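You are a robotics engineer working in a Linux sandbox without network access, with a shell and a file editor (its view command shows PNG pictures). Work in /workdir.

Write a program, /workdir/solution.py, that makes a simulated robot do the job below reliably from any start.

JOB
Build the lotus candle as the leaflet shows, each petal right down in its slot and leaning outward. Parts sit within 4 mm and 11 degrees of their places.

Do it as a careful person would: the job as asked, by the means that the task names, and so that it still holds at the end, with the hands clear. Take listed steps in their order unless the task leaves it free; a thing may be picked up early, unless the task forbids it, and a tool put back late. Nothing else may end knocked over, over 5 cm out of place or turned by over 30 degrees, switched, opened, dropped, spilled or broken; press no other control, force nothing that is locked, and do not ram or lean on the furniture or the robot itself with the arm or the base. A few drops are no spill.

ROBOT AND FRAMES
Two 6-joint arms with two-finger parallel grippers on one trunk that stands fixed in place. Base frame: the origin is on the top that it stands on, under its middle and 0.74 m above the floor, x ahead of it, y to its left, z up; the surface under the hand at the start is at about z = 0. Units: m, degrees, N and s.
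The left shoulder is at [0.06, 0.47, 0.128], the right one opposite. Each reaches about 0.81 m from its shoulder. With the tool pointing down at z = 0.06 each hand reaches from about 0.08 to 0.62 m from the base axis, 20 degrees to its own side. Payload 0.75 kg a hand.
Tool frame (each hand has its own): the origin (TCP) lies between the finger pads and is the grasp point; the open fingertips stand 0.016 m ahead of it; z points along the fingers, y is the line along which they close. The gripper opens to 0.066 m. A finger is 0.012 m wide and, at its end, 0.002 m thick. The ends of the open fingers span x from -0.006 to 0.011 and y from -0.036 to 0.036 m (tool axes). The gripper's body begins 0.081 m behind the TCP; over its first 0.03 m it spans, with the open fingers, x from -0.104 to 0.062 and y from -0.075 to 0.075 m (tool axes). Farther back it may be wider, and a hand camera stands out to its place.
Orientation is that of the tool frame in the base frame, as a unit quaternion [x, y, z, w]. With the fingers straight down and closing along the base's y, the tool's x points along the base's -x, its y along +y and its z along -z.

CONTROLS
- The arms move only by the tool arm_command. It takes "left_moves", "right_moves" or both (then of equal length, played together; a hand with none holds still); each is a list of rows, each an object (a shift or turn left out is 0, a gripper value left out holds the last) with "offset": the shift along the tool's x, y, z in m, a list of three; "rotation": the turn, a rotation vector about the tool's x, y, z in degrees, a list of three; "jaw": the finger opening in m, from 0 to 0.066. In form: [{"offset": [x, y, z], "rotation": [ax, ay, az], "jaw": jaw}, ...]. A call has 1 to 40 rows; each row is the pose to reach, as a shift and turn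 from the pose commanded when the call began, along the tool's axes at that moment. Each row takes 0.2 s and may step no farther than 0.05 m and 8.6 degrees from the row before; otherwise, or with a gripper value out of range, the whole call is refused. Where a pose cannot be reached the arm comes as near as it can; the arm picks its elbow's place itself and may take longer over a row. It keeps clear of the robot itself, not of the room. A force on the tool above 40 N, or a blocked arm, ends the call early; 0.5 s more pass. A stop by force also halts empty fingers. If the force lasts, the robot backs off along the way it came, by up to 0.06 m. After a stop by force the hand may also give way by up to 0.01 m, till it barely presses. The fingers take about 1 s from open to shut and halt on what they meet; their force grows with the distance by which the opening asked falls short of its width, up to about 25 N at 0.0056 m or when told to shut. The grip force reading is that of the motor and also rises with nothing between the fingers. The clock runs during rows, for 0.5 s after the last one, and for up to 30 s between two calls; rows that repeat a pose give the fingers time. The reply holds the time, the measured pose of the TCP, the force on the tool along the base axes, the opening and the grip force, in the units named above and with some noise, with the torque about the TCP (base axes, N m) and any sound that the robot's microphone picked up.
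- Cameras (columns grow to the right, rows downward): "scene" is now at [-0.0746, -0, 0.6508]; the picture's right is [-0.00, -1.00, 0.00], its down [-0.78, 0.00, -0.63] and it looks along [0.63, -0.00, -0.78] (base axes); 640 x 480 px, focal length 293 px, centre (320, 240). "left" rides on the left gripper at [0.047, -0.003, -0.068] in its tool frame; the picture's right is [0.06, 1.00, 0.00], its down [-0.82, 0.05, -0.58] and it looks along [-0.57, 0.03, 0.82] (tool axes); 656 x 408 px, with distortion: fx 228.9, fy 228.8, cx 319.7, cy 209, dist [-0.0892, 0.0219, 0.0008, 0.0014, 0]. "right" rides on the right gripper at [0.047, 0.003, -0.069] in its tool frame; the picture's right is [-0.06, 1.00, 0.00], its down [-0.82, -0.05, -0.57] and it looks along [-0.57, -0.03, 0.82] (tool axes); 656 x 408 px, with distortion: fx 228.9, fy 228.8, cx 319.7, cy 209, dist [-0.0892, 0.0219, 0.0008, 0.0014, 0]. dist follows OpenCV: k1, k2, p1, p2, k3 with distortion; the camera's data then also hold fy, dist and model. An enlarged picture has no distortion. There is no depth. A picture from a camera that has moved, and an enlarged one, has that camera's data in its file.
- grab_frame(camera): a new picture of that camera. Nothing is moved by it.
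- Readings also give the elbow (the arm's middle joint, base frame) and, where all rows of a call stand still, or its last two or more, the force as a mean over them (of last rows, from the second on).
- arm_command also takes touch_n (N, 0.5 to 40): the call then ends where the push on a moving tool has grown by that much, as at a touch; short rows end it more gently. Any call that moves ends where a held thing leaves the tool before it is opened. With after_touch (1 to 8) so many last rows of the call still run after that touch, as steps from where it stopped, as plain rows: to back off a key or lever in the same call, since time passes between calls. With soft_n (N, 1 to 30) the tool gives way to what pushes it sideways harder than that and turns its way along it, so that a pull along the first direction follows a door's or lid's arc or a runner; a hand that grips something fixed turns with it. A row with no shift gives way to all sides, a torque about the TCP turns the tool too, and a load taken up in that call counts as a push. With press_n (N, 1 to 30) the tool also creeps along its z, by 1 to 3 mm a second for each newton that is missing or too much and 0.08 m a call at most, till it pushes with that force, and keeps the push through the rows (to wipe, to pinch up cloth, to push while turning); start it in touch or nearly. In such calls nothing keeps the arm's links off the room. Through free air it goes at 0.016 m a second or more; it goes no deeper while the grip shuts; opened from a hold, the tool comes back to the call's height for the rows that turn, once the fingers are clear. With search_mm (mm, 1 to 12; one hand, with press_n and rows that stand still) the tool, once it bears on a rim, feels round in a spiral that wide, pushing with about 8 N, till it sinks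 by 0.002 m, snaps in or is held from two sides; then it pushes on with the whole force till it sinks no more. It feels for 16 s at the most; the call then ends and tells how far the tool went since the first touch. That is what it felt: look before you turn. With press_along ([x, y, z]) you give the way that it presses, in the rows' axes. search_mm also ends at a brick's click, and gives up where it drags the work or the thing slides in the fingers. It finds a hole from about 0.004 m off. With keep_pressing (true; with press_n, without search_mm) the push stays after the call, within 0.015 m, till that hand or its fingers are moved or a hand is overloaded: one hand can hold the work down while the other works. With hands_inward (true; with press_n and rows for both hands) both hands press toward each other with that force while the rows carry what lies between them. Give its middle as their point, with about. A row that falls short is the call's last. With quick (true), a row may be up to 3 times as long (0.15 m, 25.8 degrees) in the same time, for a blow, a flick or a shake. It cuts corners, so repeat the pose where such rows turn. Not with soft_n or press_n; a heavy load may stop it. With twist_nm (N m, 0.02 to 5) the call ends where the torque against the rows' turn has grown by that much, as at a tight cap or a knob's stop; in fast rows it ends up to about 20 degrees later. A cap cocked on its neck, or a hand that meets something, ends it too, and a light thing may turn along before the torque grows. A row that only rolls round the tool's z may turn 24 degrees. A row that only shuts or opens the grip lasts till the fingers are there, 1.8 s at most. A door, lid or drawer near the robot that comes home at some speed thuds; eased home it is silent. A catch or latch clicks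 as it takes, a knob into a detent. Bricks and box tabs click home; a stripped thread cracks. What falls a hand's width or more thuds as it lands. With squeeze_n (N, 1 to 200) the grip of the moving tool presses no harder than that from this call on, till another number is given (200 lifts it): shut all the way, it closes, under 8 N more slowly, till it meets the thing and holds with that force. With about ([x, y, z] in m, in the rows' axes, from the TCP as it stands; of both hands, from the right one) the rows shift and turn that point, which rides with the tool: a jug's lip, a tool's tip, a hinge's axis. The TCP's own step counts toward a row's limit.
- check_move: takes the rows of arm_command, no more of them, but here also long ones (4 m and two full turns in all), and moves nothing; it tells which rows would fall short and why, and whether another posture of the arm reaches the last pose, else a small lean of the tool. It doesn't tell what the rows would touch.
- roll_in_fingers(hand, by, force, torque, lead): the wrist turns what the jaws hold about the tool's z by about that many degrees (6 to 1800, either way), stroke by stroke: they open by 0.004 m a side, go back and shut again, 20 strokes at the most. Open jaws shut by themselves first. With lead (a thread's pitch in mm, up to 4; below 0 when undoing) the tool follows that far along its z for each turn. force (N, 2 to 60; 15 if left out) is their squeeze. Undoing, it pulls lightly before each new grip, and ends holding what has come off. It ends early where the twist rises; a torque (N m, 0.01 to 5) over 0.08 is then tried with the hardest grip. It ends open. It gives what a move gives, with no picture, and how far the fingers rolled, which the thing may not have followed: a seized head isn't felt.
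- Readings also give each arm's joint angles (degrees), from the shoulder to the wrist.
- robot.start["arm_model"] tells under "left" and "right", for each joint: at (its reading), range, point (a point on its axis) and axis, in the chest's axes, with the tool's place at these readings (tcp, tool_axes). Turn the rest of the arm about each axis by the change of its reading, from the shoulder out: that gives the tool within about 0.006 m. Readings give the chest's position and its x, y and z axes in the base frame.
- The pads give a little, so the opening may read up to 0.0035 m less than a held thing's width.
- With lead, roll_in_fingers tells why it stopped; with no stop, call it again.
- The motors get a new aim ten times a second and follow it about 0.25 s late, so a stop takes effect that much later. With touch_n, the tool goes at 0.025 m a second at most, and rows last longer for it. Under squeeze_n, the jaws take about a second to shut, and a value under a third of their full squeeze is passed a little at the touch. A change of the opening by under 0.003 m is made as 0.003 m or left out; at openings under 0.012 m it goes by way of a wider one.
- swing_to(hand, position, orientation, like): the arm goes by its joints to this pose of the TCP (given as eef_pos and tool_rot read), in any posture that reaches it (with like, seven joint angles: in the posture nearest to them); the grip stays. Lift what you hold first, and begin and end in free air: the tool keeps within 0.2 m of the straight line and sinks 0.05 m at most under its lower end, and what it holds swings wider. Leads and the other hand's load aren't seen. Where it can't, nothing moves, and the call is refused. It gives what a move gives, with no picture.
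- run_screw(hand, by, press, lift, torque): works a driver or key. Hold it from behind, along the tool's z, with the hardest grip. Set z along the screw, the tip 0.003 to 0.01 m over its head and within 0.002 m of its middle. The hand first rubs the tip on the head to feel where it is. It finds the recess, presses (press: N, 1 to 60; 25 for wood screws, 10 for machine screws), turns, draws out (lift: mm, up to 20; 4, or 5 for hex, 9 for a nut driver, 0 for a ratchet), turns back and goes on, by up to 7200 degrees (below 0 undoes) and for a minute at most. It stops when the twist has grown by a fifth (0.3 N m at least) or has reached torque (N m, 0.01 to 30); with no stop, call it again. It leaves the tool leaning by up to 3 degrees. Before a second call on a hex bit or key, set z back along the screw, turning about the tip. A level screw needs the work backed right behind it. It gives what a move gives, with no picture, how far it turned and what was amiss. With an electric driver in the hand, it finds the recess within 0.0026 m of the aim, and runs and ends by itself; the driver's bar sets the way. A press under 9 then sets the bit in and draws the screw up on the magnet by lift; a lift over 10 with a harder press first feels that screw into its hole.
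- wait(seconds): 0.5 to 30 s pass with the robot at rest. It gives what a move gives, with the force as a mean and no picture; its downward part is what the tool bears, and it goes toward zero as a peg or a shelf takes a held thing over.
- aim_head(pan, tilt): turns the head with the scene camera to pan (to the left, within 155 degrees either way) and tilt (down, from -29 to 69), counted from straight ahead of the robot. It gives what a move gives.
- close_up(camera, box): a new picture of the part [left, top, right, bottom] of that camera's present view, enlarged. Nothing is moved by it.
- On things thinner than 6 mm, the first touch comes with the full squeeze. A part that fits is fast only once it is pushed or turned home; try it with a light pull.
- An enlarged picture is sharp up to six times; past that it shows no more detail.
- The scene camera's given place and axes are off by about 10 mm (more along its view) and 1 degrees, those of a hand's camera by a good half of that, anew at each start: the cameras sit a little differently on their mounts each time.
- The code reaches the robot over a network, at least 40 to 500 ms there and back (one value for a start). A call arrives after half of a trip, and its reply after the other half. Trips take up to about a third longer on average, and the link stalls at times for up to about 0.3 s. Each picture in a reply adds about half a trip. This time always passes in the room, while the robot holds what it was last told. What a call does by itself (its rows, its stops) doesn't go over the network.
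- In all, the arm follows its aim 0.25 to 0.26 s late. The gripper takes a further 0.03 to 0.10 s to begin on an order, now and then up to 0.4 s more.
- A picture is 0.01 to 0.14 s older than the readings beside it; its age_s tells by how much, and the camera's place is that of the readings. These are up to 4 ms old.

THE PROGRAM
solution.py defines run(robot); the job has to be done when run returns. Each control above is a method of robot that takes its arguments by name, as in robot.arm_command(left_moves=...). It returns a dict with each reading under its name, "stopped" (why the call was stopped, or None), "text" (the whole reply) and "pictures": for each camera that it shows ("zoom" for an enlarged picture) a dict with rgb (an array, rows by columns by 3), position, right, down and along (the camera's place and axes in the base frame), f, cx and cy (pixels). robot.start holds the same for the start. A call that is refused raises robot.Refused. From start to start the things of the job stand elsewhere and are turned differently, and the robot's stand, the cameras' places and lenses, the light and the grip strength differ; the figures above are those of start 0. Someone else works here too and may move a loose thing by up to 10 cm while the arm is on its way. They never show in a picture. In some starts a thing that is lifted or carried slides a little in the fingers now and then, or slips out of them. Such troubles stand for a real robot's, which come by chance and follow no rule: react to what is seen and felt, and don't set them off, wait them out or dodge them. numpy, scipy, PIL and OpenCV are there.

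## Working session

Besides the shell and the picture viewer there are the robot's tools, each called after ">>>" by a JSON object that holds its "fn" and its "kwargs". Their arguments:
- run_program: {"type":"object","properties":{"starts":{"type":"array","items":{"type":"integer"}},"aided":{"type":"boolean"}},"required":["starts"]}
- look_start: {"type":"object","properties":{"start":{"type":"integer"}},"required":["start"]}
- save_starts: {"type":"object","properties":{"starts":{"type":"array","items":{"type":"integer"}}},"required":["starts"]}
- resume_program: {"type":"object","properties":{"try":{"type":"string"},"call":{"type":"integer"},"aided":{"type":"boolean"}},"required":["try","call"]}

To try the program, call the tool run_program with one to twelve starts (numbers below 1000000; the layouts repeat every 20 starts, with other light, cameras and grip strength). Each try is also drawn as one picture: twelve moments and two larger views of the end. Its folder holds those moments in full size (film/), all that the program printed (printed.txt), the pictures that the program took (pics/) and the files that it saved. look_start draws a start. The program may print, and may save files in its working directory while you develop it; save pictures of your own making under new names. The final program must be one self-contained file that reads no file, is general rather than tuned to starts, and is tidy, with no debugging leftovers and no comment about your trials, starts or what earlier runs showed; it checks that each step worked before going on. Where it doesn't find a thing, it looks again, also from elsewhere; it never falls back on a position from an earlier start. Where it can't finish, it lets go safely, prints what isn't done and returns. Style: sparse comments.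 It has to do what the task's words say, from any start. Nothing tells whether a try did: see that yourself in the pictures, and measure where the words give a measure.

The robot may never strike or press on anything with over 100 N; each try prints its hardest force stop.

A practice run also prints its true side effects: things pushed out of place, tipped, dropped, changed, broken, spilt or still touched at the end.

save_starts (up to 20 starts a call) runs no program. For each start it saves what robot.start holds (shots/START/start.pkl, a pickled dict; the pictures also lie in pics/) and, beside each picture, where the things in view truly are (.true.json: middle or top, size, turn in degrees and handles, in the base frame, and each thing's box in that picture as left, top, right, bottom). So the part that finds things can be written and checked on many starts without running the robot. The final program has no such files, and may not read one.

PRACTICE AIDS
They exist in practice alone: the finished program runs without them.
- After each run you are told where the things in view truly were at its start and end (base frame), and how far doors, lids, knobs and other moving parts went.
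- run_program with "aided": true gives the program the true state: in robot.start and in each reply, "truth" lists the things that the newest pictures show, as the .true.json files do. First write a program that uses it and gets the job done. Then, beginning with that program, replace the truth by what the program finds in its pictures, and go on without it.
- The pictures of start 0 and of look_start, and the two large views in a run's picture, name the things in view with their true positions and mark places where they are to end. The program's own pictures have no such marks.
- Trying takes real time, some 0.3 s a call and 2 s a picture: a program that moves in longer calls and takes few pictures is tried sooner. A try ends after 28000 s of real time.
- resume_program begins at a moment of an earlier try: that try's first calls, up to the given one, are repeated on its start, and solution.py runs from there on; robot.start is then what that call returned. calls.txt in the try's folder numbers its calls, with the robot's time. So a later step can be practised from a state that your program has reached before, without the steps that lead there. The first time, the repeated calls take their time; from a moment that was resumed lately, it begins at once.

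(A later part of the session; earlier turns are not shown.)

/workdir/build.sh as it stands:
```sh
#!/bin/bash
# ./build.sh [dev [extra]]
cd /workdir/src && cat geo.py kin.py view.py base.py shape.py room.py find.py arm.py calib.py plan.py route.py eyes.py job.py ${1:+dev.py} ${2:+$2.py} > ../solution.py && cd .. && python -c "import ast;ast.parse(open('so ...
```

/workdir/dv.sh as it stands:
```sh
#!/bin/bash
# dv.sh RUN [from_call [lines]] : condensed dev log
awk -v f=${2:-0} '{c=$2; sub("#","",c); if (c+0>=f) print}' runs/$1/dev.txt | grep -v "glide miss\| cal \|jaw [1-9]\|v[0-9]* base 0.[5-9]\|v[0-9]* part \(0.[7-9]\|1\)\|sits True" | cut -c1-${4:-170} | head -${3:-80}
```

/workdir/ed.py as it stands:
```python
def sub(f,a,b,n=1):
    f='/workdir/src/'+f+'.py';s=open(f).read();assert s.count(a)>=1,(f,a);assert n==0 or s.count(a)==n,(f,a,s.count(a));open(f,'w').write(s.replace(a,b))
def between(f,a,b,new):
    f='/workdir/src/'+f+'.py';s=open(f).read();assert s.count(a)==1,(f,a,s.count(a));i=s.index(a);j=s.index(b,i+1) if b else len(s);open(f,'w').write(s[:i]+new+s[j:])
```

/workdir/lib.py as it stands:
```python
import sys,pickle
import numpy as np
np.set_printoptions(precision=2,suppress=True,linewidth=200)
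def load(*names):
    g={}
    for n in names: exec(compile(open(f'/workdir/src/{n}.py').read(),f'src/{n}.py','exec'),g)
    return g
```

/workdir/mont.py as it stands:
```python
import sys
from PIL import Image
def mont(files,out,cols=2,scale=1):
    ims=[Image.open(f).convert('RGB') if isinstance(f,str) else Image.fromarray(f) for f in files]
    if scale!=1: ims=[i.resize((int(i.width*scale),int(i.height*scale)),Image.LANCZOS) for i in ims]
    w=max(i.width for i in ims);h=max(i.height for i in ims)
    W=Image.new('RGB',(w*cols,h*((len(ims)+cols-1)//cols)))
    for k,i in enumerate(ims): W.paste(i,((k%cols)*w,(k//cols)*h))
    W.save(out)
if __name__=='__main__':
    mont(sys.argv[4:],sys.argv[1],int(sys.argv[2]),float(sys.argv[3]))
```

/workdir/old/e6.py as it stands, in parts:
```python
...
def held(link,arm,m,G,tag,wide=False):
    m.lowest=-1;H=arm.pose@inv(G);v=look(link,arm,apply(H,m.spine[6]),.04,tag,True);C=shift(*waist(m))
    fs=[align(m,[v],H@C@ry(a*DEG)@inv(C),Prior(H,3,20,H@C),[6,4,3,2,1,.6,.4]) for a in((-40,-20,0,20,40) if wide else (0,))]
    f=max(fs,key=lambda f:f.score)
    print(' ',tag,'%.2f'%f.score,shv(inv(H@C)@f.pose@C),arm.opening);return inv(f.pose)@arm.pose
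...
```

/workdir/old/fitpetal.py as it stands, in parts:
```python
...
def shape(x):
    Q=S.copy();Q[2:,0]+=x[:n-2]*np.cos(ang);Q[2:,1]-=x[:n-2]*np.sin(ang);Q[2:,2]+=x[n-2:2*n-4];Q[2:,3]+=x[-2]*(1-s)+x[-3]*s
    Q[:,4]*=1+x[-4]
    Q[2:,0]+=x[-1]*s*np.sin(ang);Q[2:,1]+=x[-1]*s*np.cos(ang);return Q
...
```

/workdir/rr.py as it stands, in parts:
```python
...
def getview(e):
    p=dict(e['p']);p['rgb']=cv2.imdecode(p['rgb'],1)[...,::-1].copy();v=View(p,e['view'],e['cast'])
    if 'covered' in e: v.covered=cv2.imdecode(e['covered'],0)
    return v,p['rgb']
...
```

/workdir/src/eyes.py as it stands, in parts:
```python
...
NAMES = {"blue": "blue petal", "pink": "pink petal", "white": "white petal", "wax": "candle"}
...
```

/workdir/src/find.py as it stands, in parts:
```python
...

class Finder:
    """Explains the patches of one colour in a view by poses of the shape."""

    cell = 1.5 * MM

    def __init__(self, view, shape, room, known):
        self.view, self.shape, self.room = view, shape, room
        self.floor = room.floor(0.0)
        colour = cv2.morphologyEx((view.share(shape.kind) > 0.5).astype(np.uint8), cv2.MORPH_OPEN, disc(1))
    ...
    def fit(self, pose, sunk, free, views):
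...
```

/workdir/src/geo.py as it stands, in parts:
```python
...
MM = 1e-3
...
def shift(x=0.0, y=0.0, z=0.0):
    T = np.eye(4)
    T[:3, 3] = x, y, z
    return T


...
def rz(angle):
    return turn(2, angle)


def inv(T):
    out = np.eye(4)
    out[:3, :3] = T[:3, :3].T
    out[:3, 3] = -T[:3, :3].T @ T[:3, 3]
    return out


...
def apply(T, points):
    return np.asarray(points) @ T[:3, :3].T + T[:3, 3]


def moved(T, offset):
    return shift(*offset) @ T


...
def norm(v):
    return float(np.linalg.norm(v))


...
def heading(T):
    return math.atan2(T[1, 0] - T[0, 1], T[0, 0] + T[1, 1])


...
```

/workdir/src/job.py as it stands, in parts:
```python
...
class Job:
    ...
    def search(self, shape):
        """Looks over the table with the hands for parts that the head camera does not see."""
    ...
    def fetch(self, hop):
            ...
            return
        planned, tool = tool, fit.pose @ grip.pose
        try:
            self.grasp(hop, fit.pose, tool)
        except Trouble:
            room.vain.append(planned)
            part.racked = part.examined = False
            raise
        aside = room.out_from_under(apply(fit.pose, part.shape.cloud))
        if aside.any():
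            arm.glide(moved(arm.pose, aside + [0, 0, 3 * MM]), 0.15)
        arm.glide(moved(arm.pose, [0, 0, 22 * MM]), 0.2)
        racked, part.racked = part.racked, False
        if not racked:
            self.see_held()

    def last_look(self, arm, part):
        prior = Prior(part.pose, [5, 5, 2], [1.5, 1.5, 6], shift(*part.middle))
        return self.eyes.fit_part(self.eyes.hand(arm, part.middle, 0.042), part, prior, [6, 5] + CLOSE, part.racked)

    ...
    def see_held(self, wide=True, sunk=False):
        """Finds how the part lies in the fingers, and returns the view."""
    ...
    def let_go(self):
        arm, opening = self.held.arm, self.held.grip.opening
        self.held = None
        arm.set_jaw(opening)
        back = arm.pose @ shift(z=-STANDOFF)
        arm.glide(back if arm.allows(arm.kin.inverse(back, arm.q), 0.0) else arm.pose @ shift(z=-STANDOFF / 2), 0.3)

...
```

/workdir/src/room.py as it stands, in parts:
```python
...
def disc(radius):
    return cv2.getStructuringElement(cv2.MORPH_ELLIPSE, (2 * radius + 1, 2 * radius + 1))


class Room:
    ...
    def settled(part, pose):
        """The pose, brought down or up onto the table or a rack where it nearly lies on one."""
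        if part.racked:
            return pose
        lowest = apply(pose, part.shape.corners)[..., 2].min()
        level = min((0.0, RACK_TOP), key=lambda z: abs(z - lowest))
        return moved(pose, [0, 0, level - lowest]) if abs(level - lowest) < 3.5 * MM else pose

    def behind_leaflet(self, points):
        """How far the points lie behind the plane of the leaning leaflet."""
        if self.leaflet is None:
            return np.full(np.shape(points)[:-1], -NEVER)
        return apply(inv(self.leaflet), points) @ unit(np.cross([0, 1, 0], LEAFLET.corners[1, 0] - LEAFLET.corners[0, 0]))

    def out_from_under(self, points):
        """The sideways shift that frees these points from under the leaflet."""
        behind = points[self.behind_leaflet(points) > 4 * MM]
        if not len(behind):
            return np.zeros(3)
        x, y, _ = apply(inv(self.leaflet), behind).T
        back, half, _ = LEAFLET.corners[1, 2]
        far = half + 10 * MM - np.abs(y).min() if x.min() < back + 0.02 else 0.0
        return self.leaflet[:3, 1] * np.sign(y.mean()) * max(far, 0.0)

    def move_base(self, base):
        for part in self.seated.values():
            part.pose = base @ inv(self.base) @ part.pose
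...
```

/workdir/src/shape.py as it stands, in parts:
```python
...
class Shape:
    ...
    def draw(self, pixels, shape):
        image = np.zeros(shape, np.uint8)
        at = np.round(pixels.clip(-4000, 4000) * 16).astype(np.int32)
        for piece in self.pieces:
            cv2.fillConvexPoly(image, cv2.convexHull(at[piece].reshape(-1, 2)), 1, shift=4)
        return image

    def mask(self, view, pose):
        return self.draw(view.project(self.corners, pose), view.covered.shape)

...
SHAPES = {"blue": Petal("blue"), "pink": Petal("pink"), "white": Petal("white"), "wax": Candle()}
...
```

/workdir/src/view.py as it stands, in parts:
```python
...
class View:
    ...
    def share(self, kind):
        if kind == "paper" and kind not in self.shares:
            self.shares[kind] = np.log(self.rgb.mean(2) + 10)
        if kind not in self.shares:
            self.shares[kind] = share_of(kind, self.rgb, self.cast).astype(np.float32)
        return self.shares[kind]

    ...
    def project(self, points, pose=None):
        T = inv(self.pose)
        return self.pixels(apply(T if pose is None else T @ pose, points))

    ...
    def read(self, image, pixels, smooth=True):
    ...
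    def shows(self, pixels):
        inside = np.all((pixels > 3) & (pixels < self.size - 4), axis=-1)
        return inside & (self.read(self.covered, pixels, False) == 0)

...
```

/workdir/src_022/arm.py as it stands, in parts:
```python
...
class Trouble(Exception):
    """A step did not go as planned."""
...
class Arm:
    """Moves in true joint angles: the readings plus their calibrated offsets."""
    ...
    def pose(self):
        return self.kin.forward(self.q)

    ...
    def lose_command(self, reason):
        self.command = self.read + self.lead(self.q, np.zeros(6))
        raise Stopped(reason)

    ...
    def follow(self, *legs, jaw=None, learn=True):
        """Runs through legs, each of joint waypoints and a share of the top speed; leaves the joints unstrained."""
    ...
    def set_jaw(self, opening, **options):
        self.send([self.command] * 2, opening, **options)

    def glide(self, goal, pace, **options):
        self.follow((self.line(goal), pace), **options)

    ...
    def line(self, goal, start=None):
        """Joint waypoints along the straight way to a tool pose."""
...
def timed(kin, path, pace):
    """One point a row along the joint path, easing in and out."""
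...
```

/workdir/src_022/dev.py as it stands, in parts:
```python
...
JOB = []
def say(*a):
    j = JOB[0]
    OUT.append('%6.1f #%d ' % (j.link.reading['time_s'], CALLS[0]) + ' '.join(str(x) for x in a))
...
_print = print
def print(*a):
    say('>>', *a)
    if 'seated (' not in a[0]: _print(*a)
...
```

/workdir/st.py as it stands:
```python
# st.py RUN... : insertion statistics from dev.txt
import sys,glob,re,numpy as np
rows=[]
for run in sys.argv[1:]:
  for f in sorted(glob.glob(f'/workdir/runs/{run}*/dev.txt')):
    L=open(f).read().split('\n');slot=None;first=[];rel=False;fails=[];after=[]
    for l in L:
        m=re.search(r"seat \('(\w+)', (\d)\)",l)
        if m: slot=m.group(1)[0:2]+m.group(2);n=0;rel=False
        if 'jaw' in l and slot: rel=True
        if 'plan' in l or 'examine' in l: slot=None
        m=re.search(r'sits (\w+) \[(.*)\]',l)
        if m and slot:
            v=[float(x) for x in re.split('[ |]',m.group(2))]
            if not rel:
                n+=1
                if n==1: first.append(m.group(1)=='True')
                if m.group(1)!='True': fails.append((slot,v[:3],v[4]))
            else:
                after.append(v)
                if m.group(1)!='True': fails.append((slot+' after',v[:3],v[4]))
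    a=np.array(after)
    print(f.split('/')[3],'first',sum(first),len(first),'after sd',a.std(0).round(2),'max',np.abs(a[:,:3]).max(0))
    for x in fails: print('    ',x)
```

View /workdir/v/a.png

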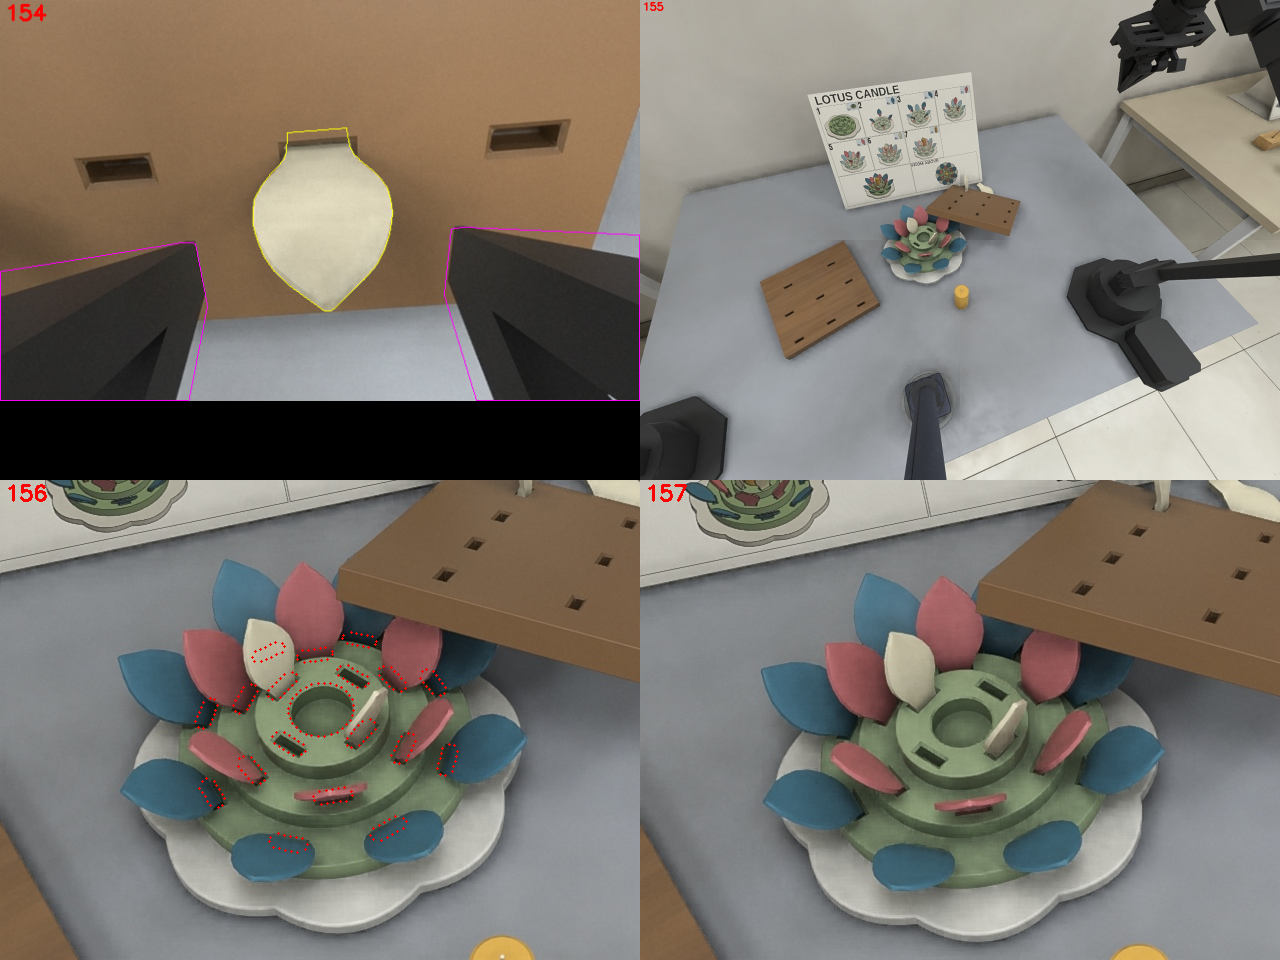

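```bash
cd /workdir && grep -h "CALL" runs/02[123]*/dev.txt | cut -c14-150 | sed 's/^[0-9]* *//' | sort | uniq -c; cat > t25.py <<'E'
from rr import *
import re
def foot(shape,v,P):
    pts=shape.cloud[(shape.cloud[:,2]<4*MM)&(shape.cloud[:,0]<0)&(np.abs(shape.cloud[:,1])<6*MM)]
    px=v.project(pts,P);px=px[v.shows(px)]
    return (float(np.mean(v.read(v.share(shape.kind),px)>.4)) if len(px) else -1),len(px)
free=[];sunk=[];lift=[]
for f in sorted(glob.glob('/workdir/runs/02[23]*/log.pkl')):
    d=pickle.load(open(f,'rb'));L=open(f.replace('log.pkl','dev.txt')).read().split('\n')
    for i,l in enumerate(L):
        if re.search(r'plan \d+s \w+ R',l):
            st=0;z=0
            for k in L[i+1:i+14]:
                m=re.search(r'v(\d+) part ([\d.]+)',k)
                if 'jaw 0.0' in k: st=1
                g=re.search(r'glide miss \[(.*)\]',k)
                if g and st==1: z=float(g.group(1).split()[2])
                if (' seat' in k or ' lay' in k) and st==1: st=2;lift.append(z)
                if m and st in(0,2):
                    e=d['log'][int(m.group(1))];kind,P=e['fits'][0];(free if st else sunk).append((*foot(SHAPES[kind],getview(e)[0],P),f[14:25],m.group(1),kind))
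                    if st: break
print(len(free),sorted(free)[:10]);print(len(sunk),sorted(sunk)[::-1][:10],np.histogram([s[0] for s in sunk],5)[0]);print(np.sort(lift)[:20])
E
python t25.py
```

```text
      1 ALL arm_command stopped in row 13 (right hand): the held thing left the tool; the commanded pose is now the measured one []
      2 ALL check_move None ["right hand would fall short: row 2 (row 2: the arm would meet the robot's body; short by 0.018 m and 0.0 degrees; n
      6 ALL check_move None ['every row is in reach']
      1 LL arm_command stopped in row 5 (right hand): the held thing left the tool; the commanded pose is now the measured one []
354 [(0.2857142857142857, 7, '022_start11', '112', 'pink'), (0.2857142857142857, 7, '022_start12', '112', 'pink'), (0.2857142857142857, 7, '022_start13', '93', 'pink'), (0.2857142857142857, 7, '022_start14', '91', 'pink'), (0.2857142857142857, 7, '022_start15', '117', 'pink'), (0.2857142857142857, 7, '022_start17', '135', 'pink'), (0.2857142857142857, 7, '022_start2/', '66', 'blue'), (0.2857142857142857, 7, '022_start2/', '98', 'pink'), (0.2857142857142857, 7, '022_start4/', '62', 'blue'), (0.2857142857142857, 7, '022_start7/', '102', 'pink')]
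357 [(1.0, 7, '023_start36', '58', 'blue'), (1.0, 7, '023_start36', '111', 'pink'), (1.0, 7, '023_start29', '59', 'blue'), (1.0, 7, '023_start29', '53', 'blue'), (1.0, 7, '023_start23', '109', 'pink'), (1.0, 7, '023_start22', '70', 'blue'), (1.0, 7, '022_start9/', '59', 'blue'), (1.0, 7, '022_start9/', '37', 'blue'), (1.0, 7, '022_start2/', '109', 'pink'), (1.0, 7, '022_start15', '62', 'blue')] [291  41   3   8  14]
[-5.1 -4.9 -4.7 -4.1 -4.1 -3.5 -3.2 -3.1 -2.9 -2.9 -2.6 -2.6 -2.5 -2.5 -2.5 -2.5 -2.3 -2.3 -2.2 -1.9]
```

```bash
cd /workdir && python - <<'E'
s=open('t25.py').read()
i=s.index('def foot');j=s.index('free=[]')
s=s[:i]+'''def foot(shape,v,P):
    upper=shape.draw(v.project(np.maximum(shape.corners,[-1,-1,8*MM]),P),v.covered.shape)
    m=(cv2.erode(shape.mask(v,P),disc(2))>0)&(upper==0)&(v.covered==0)
    return (round(float(np.mean(v.share(shape.kind)[m]>.4)),2) if m.sum() else -1),int(m.sum())
'''+s[j:]+'''
print(np.percentile([x[1] for x in free],[0,1,5,25,50]));print(sorted([x for x in free if x[1]>15])[:10])
'''
open('t25.py','w').write(s)
E
python t25.py
```

```text
354 [(-1, 0, '023_start29', '54', 'blue'), (-1, 0, '023_start29', '60', 'blue'), (-1, 0, '023_start36', '59', 'blue'), (0.56, 71, '022_start9/', '69', 'blue'), (0.56, 351, '022_start17', '135', 'pink'), (0.63, 301, '023_start21', '93', 'pink'), (0.64, 357, '022_start14', '110', 'pink'), (0.67, 275, '023_start23', '116', 'pink'), (0.68, 150, '022_start9/', '142', 'pink'), (0.68, 267, '023_start20', '100', 'pink')]
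357 [(1.0, 1099, '022_start9/', '37', 'blue'), (1.0, 20, '022_start17', '122', 'pink'), (1.0, 9, '022_start17', '128', 'pink'), (0.94, 52, '022_start9/', '135', 'pink'), (0.85, 593, '022_start15', '62', 'blue'), (0.61, 80, '022_start9/', '141', 'pink'), (0.6, 63, '022_start9/', '126', 'pink'), (0.52, 46, '023_start37', '109', 'pink'), (0.4, 1544, '023_start29', '38', 'blue'), (0.37, 105, '022_start12', '117', 'pink')] [ 14   0 331   6   6]
[-5.1 -4.9 -4.7 -4.1 -4.1 -3.5 -3.2 -3.1 -2.9 -2.9 -2.6 -2.6 -2.5 -2.5 -2.5 -2.5 -2.3 -2.3 -2.2 -1.9]
[  0.    54.59 152.6  424.25 570.5 ]
[(0.56, 71, '022_start9/', '69', 'blue'), (0.56, 351, '022_start17', '135', 'pink'), (0.63, 301, '023_start21', '93', 'pink'), (0.64, 357, '022_start14', '110', 'pink'), (0.67, 275, '023_start23', '116', 'pink'), (0.68, 150, '022_start9/', '142', 'pink'), (0.68, 267, '023_start20', '100', 'pink'), (0.68, 270, '023_start36', '120', 'pink'), (0.69, 426, '022_start6/', '115', 'pink'), (0.73, 270, '022_start2/', '116', 'pink')]
```

```bash
cd /workdir && python - <<'E'
import glob,re,numpy as np
R={}
for f in sorted(glob.glob('runs/02[23]*/dev.txt')):
    L=open(f).read().split('\n')
    for i,l in enumerate(L):
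        m0=re.search(r"plan \d+s \w+ R \[(.*?)\]->\('(\w+)'.* k([\d.]+)",l)
        if m0:
            st=0;pitch=float(re.split('[ |]',m0.group(1))[4])
            for k in L[i+1:i+14]:
                m=re.search(r'v(\d+) part ([\d.]+) n\d+ \[(.*)\]',k)
                if m and not st: p1=[float(x) for x in re.split('[ |]',m.group(3))]
                if ' seat' in k: st=2
                if m and st==2:
                    R.setdefault((m0.group(2),float(m0.group(3))>.2),[]).append([pitch+p1[4]]+[float(x) for x in re.split('[ |]',m.group(3))]);break
for k,v in R.items(): v=np.array(v);print(k,len(v),np.median(v,0).round(1),v.std(0).round(1))
E
```

```text
('blue', True) 58 [ 3.2  0.1  0.2  0.   0.  -1.2  0. ] [0.2 0.5 0.7 0.5 1.2 0.8 0.9]
('blue', False) 81 [ 3.2  0.   0.2 -0.1  0.1 -0.8  0.2] [0.2 0.3 0.7 0.2 1.  0.8 0.5]
('pink', False) 101 [ 3.   0.  -0.1 -0.1 -0.1 -0.7 -0.3] [0.2 0.4 0.6 0.4 0.8 0.6 0.4]
('pink', True) 24 [ 2.7  0.1  0.4 -0.2 -0.2 -0.1 -0.2] [0.2 0.2 0.5 0.2 0.6 0.6 0.4]
('white', True) 39 [ 3.5  0.  -0.1 -0.1  0.1 -0.9  0. ] [0.2 0.3 0.6 0.3 2.7 0.8 0.7]
('white', False) 51 [ 3.6  0.  -0.3 -0.2  0.1 -0.7 -0.1] [0.1 0.3 0.5 0.6 0.7 0.6 0.3]
```

```bash
cd /workdir && python - <<'E'
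from ed import *
between('job','''        aside = room.out_from_under''','''    def last_look''','''        if part.racked:
            self.unrack()
        else:
            aside = room.out_from_under(apply(fit.pose, part.shape.cloud))
            if aside.any():
                arm.glide(moved(arm.pose, aside + [0, 0, 3 * MM]), 0.15)
            arm.glide(moved(arm.pose, [0, 0, 22 * MM]), 0.2)
            self.see_held()

    def unrack(self):
        """Draws the gripped petal upright out of its rack, which a canted tab would take along."""
        arm, part, start = self.held.arm, self.held.part, self.held.arm.pose
        tab = self.held.source @ shift(z=6 * MM)
        upright = shift(*tab[:3, 3]) @ rz(heading(tab)) @ inv(tab) @ start
        loosened = arm.line(moved(upright, [0, 0, MM]))
        part.racked = False
        arm.follow((loosened, 0.15), (arm.line(moved(upright, [0, 0, 23 * MM]), loosened[-1]), 0.2))
        if foot_hidden(part.shape, self.see_held(), part.pose):
            arm.glide(start, 0.15)
            part.pose = self.held.source
            self.let_go()
            raise Trouble(f"the {NAMES[part.shape.kind]} sticks in its rack")

''')
sub('find','''class Finder:''','''def foot_hidden(shape, view, pose):
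    """Whether something else shows where the lowest part of the shape should."""
    upper = shape.draw(view.project(np.maximum(shape.corners, [-1, -1, 8 * MM]), pose), view.covered.shape)
    foot = cv2.erode(shape.mask(view, pose), disc(2)) > (upper | view.covered)
    return foot.sum() > 30 and np.mean(view.share(shape.kind)[foot] > 0.4) < 0.42


class Finder:''')
E
grep -n "unrack" -B12 -A3 src/job.py | sed -n 1,30p; cat > sum.py <<'E'
# sum.py RUN : one line per try
import sys,glob,re
for f in sorted(glob.glob(f'/workdir/runs/{sys.argv[1]}_*/dev.txt')):
    T=open(f).read();L=T.split('\n')
    ev=[l.split('>> ')[1][:60] for l in L if '>> ' in l and 'is seated' not in l]
    c={k:len(re.findall(p,T)) for k,p in dict(lay=r' lay ',push=' push ',search=' search ',exam=' examine ',F='sits False',low=r'part 0\.[0-4]').items()}
    print(f.split('/')[3][4:],L[-2].split()[0],{k:v for k,v in c.items() if v},[e for e in dict.fromkeys(ev) if 'is built' not in e])
E
python sum.py 023; python st.py 023 | cut -c1-150
```

```text
167-        slip = apply(fit.pose, part.shape.middle) - part.middle
168-        if norm(slip[:2]) > (6 if part.racked else 3.5) * MM or gap(part.pose, fit.pose)[1] > 8 * DEG:
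169-            part.pose, part.examined = room.settled(part, fit.pose), True
170-            return
171-        planned, tool = tool, fit.pose @ grip.pose
172-        try:
173-            self.grasp(hop, fit.pose, tool)
174-        except Trouble:
175-            room.vain.append(planned)
176-            part.racked = part.examined = False
177-            raise
178-        if part.racked:
179:            self.unrack()
180-        else:
181-            aside = room.out_from_under(apply(fit.pose, part.shape.cloud))
182-            if aside.any():
183-                arm.glide(moved(arm.pose, aside + [0, 0, 3 * MM]), 0.15)
184-            arm.glide(moved(arm.pose, [0, 0, 22 * MM]), 0.2)
185-            self.see_held()
186-
187:    def unrack(self):
188-        """Draws the gripped petal upright out of its rack, which a canted tab would take along."""
189-        arm, part, start = self.held.arm, self.held.part, self.held.arm.pose
190-        tab = self.held.source @ shift(z=6 * MM)
start20 928.2 {'lay': 1, 'exam': 3, 'F': 1} []
start21 971.9 {'lay': 1, 'exam': 3, 'F': 1} []
start22 1124.6 {'lay': 1, 'push': 1, 'exam': 5, 'F': 3} []
start23 889.1 {'lay': 1, 'exam': 4} []
start24 1044.5 {'lay': 1, 'exam': 3, 'F': 1} []
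start25 1045.8 {'lay': 1, 'exam': 3, 'F': 3} []
start29 962.7 {'lay': 1, 'exam': 4, 'low': 1} ['The blue petal is not as expected; looking again.']
start30 1249.1 {'lay': 1, 'exam': 6} []
start33 845.9 {'lay': 1, 'exam': 4, 'F': 2} []
start36 1349.0 {'lay': 1, 'push': 1, 'search': 13, 'exam': 16, 'F': 2} ['Trouble: stopped in row 13 (right hand): the held thing left', 'Trouble: no blue petal where one was seen', 'Not seated: blue petal 8, white petal 2, white petal 4, cand']
start37 1019.8 {'lay': 2, 'exam': 4} []
start39 1298.2 {'lay': 4, 'exam': 5} []
023_start20 first 18 19 after sd [0.31 0.41 0.24 0.64 0.78 0.73] max [0.7 0.9 0.5]
     ('bl7', [-0.5, 0.2, 1.5], 1.4)
023_start21 first 18 19 after sd [0.3  0.48 0.3  0.25 0.87 0.33] max [1.  0.8 0.7]
     ('bl1', [-0.2, -0.6, 7.9], 6.1)
023_start22 first 17 19 after sd [0.41 0.43 0.2  0.33 0.94 0.47] max [1.  1.  0.4]
     ('bl3', [0.1, -0.1, 6.1], 7.7)
     ('bl3', [-1.1, 1.3, 10.9], 1.3)
     ('bl1', [0.2, -0.5, 9.1], 8.5)
023_start23 first 19 19 after sd [0.39 0.35 0.3  0.3  0.76 0.35] max [0.8 0.7 0.8]
023_start24 first 18 19 after sd [0.3  0.45 0.21 0.34 0.9  0.53] max [0.6 0.8 0.5]
     ('pi1', [0.6, -0.5, 3.4], 0.2)
023_start25 first 17 19 after sd [0.37 0.42 0.36 0.26 0.8  0.26] max [0.6 1.  0.9]
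     ('bl5', [-1.1, 0.1, 3.0], 3.2)
     ('bl5', [-0.3, 0.4, 4.8], 4.2)
     ('pi5', [-0.4, 0.5, 10.7], 0.6)
023_start29 first 19 19 after sd [0.37 0.4  0.55 0.32 0.98 0.35] max [1.  0.7 2.3]
023_start30 first 19 19 after sd [0.4  0.37 0.41 0.3  0.83 0.41] max [0.8 1.1 1.4]
023_start33 first 17 19 after sd [0.29 0.49 0.19 0.3  0.92 0.31] max [0.6 1.6 0.3]
     ('bl0', [0.2, -0.7, 1.7], 3.8)
     ('bl1', [-0.5, -0.6, 9.9], 10.7)
023_start36 first 15 16 after sd [0.41 0.34 0.21 0.28 0.53 0.47] max [0.8 0.7 0.6]
     ('bl5', [-0.6, -0.5, 2.9], 0.5)
     ('bl5', [0.3, -0.3, 6.0], 0.7)
023_start37 first 19 19 after sd [0.32 0.46 0.26 0.28 0.92 0.32] max [0.7 0.9 0.5]
023_start39 first 19 19 after sd [0.54 0.44 0.32 0.38 0.95 0.45] max [1.6 0.9 0.6]
```

```bash
cd /workdir && cat > src/x1.py <<'E'


# ---- experiment: let parts fall on the way
_follow = Arm.follow
X = {}
def xfollow(self, *legs, **k):
    j = JOB[0]
    if not X:
        rng = X['rng'] = np.random.default_rng(int(abs(sum(j.link.robot.start['left_eef_pos'])) * 1e4))
        X['at'] = {int(rng.integers(3, 8)), int(rng.integers(8, 14)), int(rng.integers(14, 18))} | ({18} if rng.random() < .5 else set())
    n = len(j.room.seated)
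    if j.held and j.held.arm is self and j.held.slot is None and j.held.goal and n in X['at'] and len(legs) >= 2 and legs[1][1] == 1.0 and j.seating_now:
        X['at'].discard(n)
        pts = []
        for path, pace in legs: pts += timed(self.kin, [pts[-1] if pts else self.q] + list(path), pace)
        share = 1.0 if X['rng'].random() < .4 else X['rng'].uniform(.2, 1)
        _follow(self, (pts[:max(int(len(pts) * share), 1)], 1.0))
        _print('DROP', j.held.part.shape.kind, n, np.round(self.pose[:3, 3] * 1e3), 'from base %.0f' % (norm((self.pose - j.room.base)[:2, 3]) * 1e3))
        say('DROP'); self.set_jaw(.055); self.set_jaw(0.0)
        self.lose_command('dropped')
    return _follow(self, *legs, **k)
Arm.follow = xfollow
Job.seating_now = False
_seat = Job.seat
def xseat(self, *a):
    self.seating_now = True
    try: return _seat(self, *a)
    finally: self.seating_now = False
Job.seat = xseat
E
grep -n "self.held = Hop" src/job.py; ./build.sh dev x1
```

```text
211:            self.held = Hop(hop.cost, arm, part, source, hop.grip.at(inv(source) @ arm.pose), hop.goal)
2612 solution.py
```

```bash
cd /workdir && sed -i 's/ and j.held.slot is None and j.held.goal and/ and/' src/x1.py && ./build.sh dev x1
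```

```text
2612 solution.py
```

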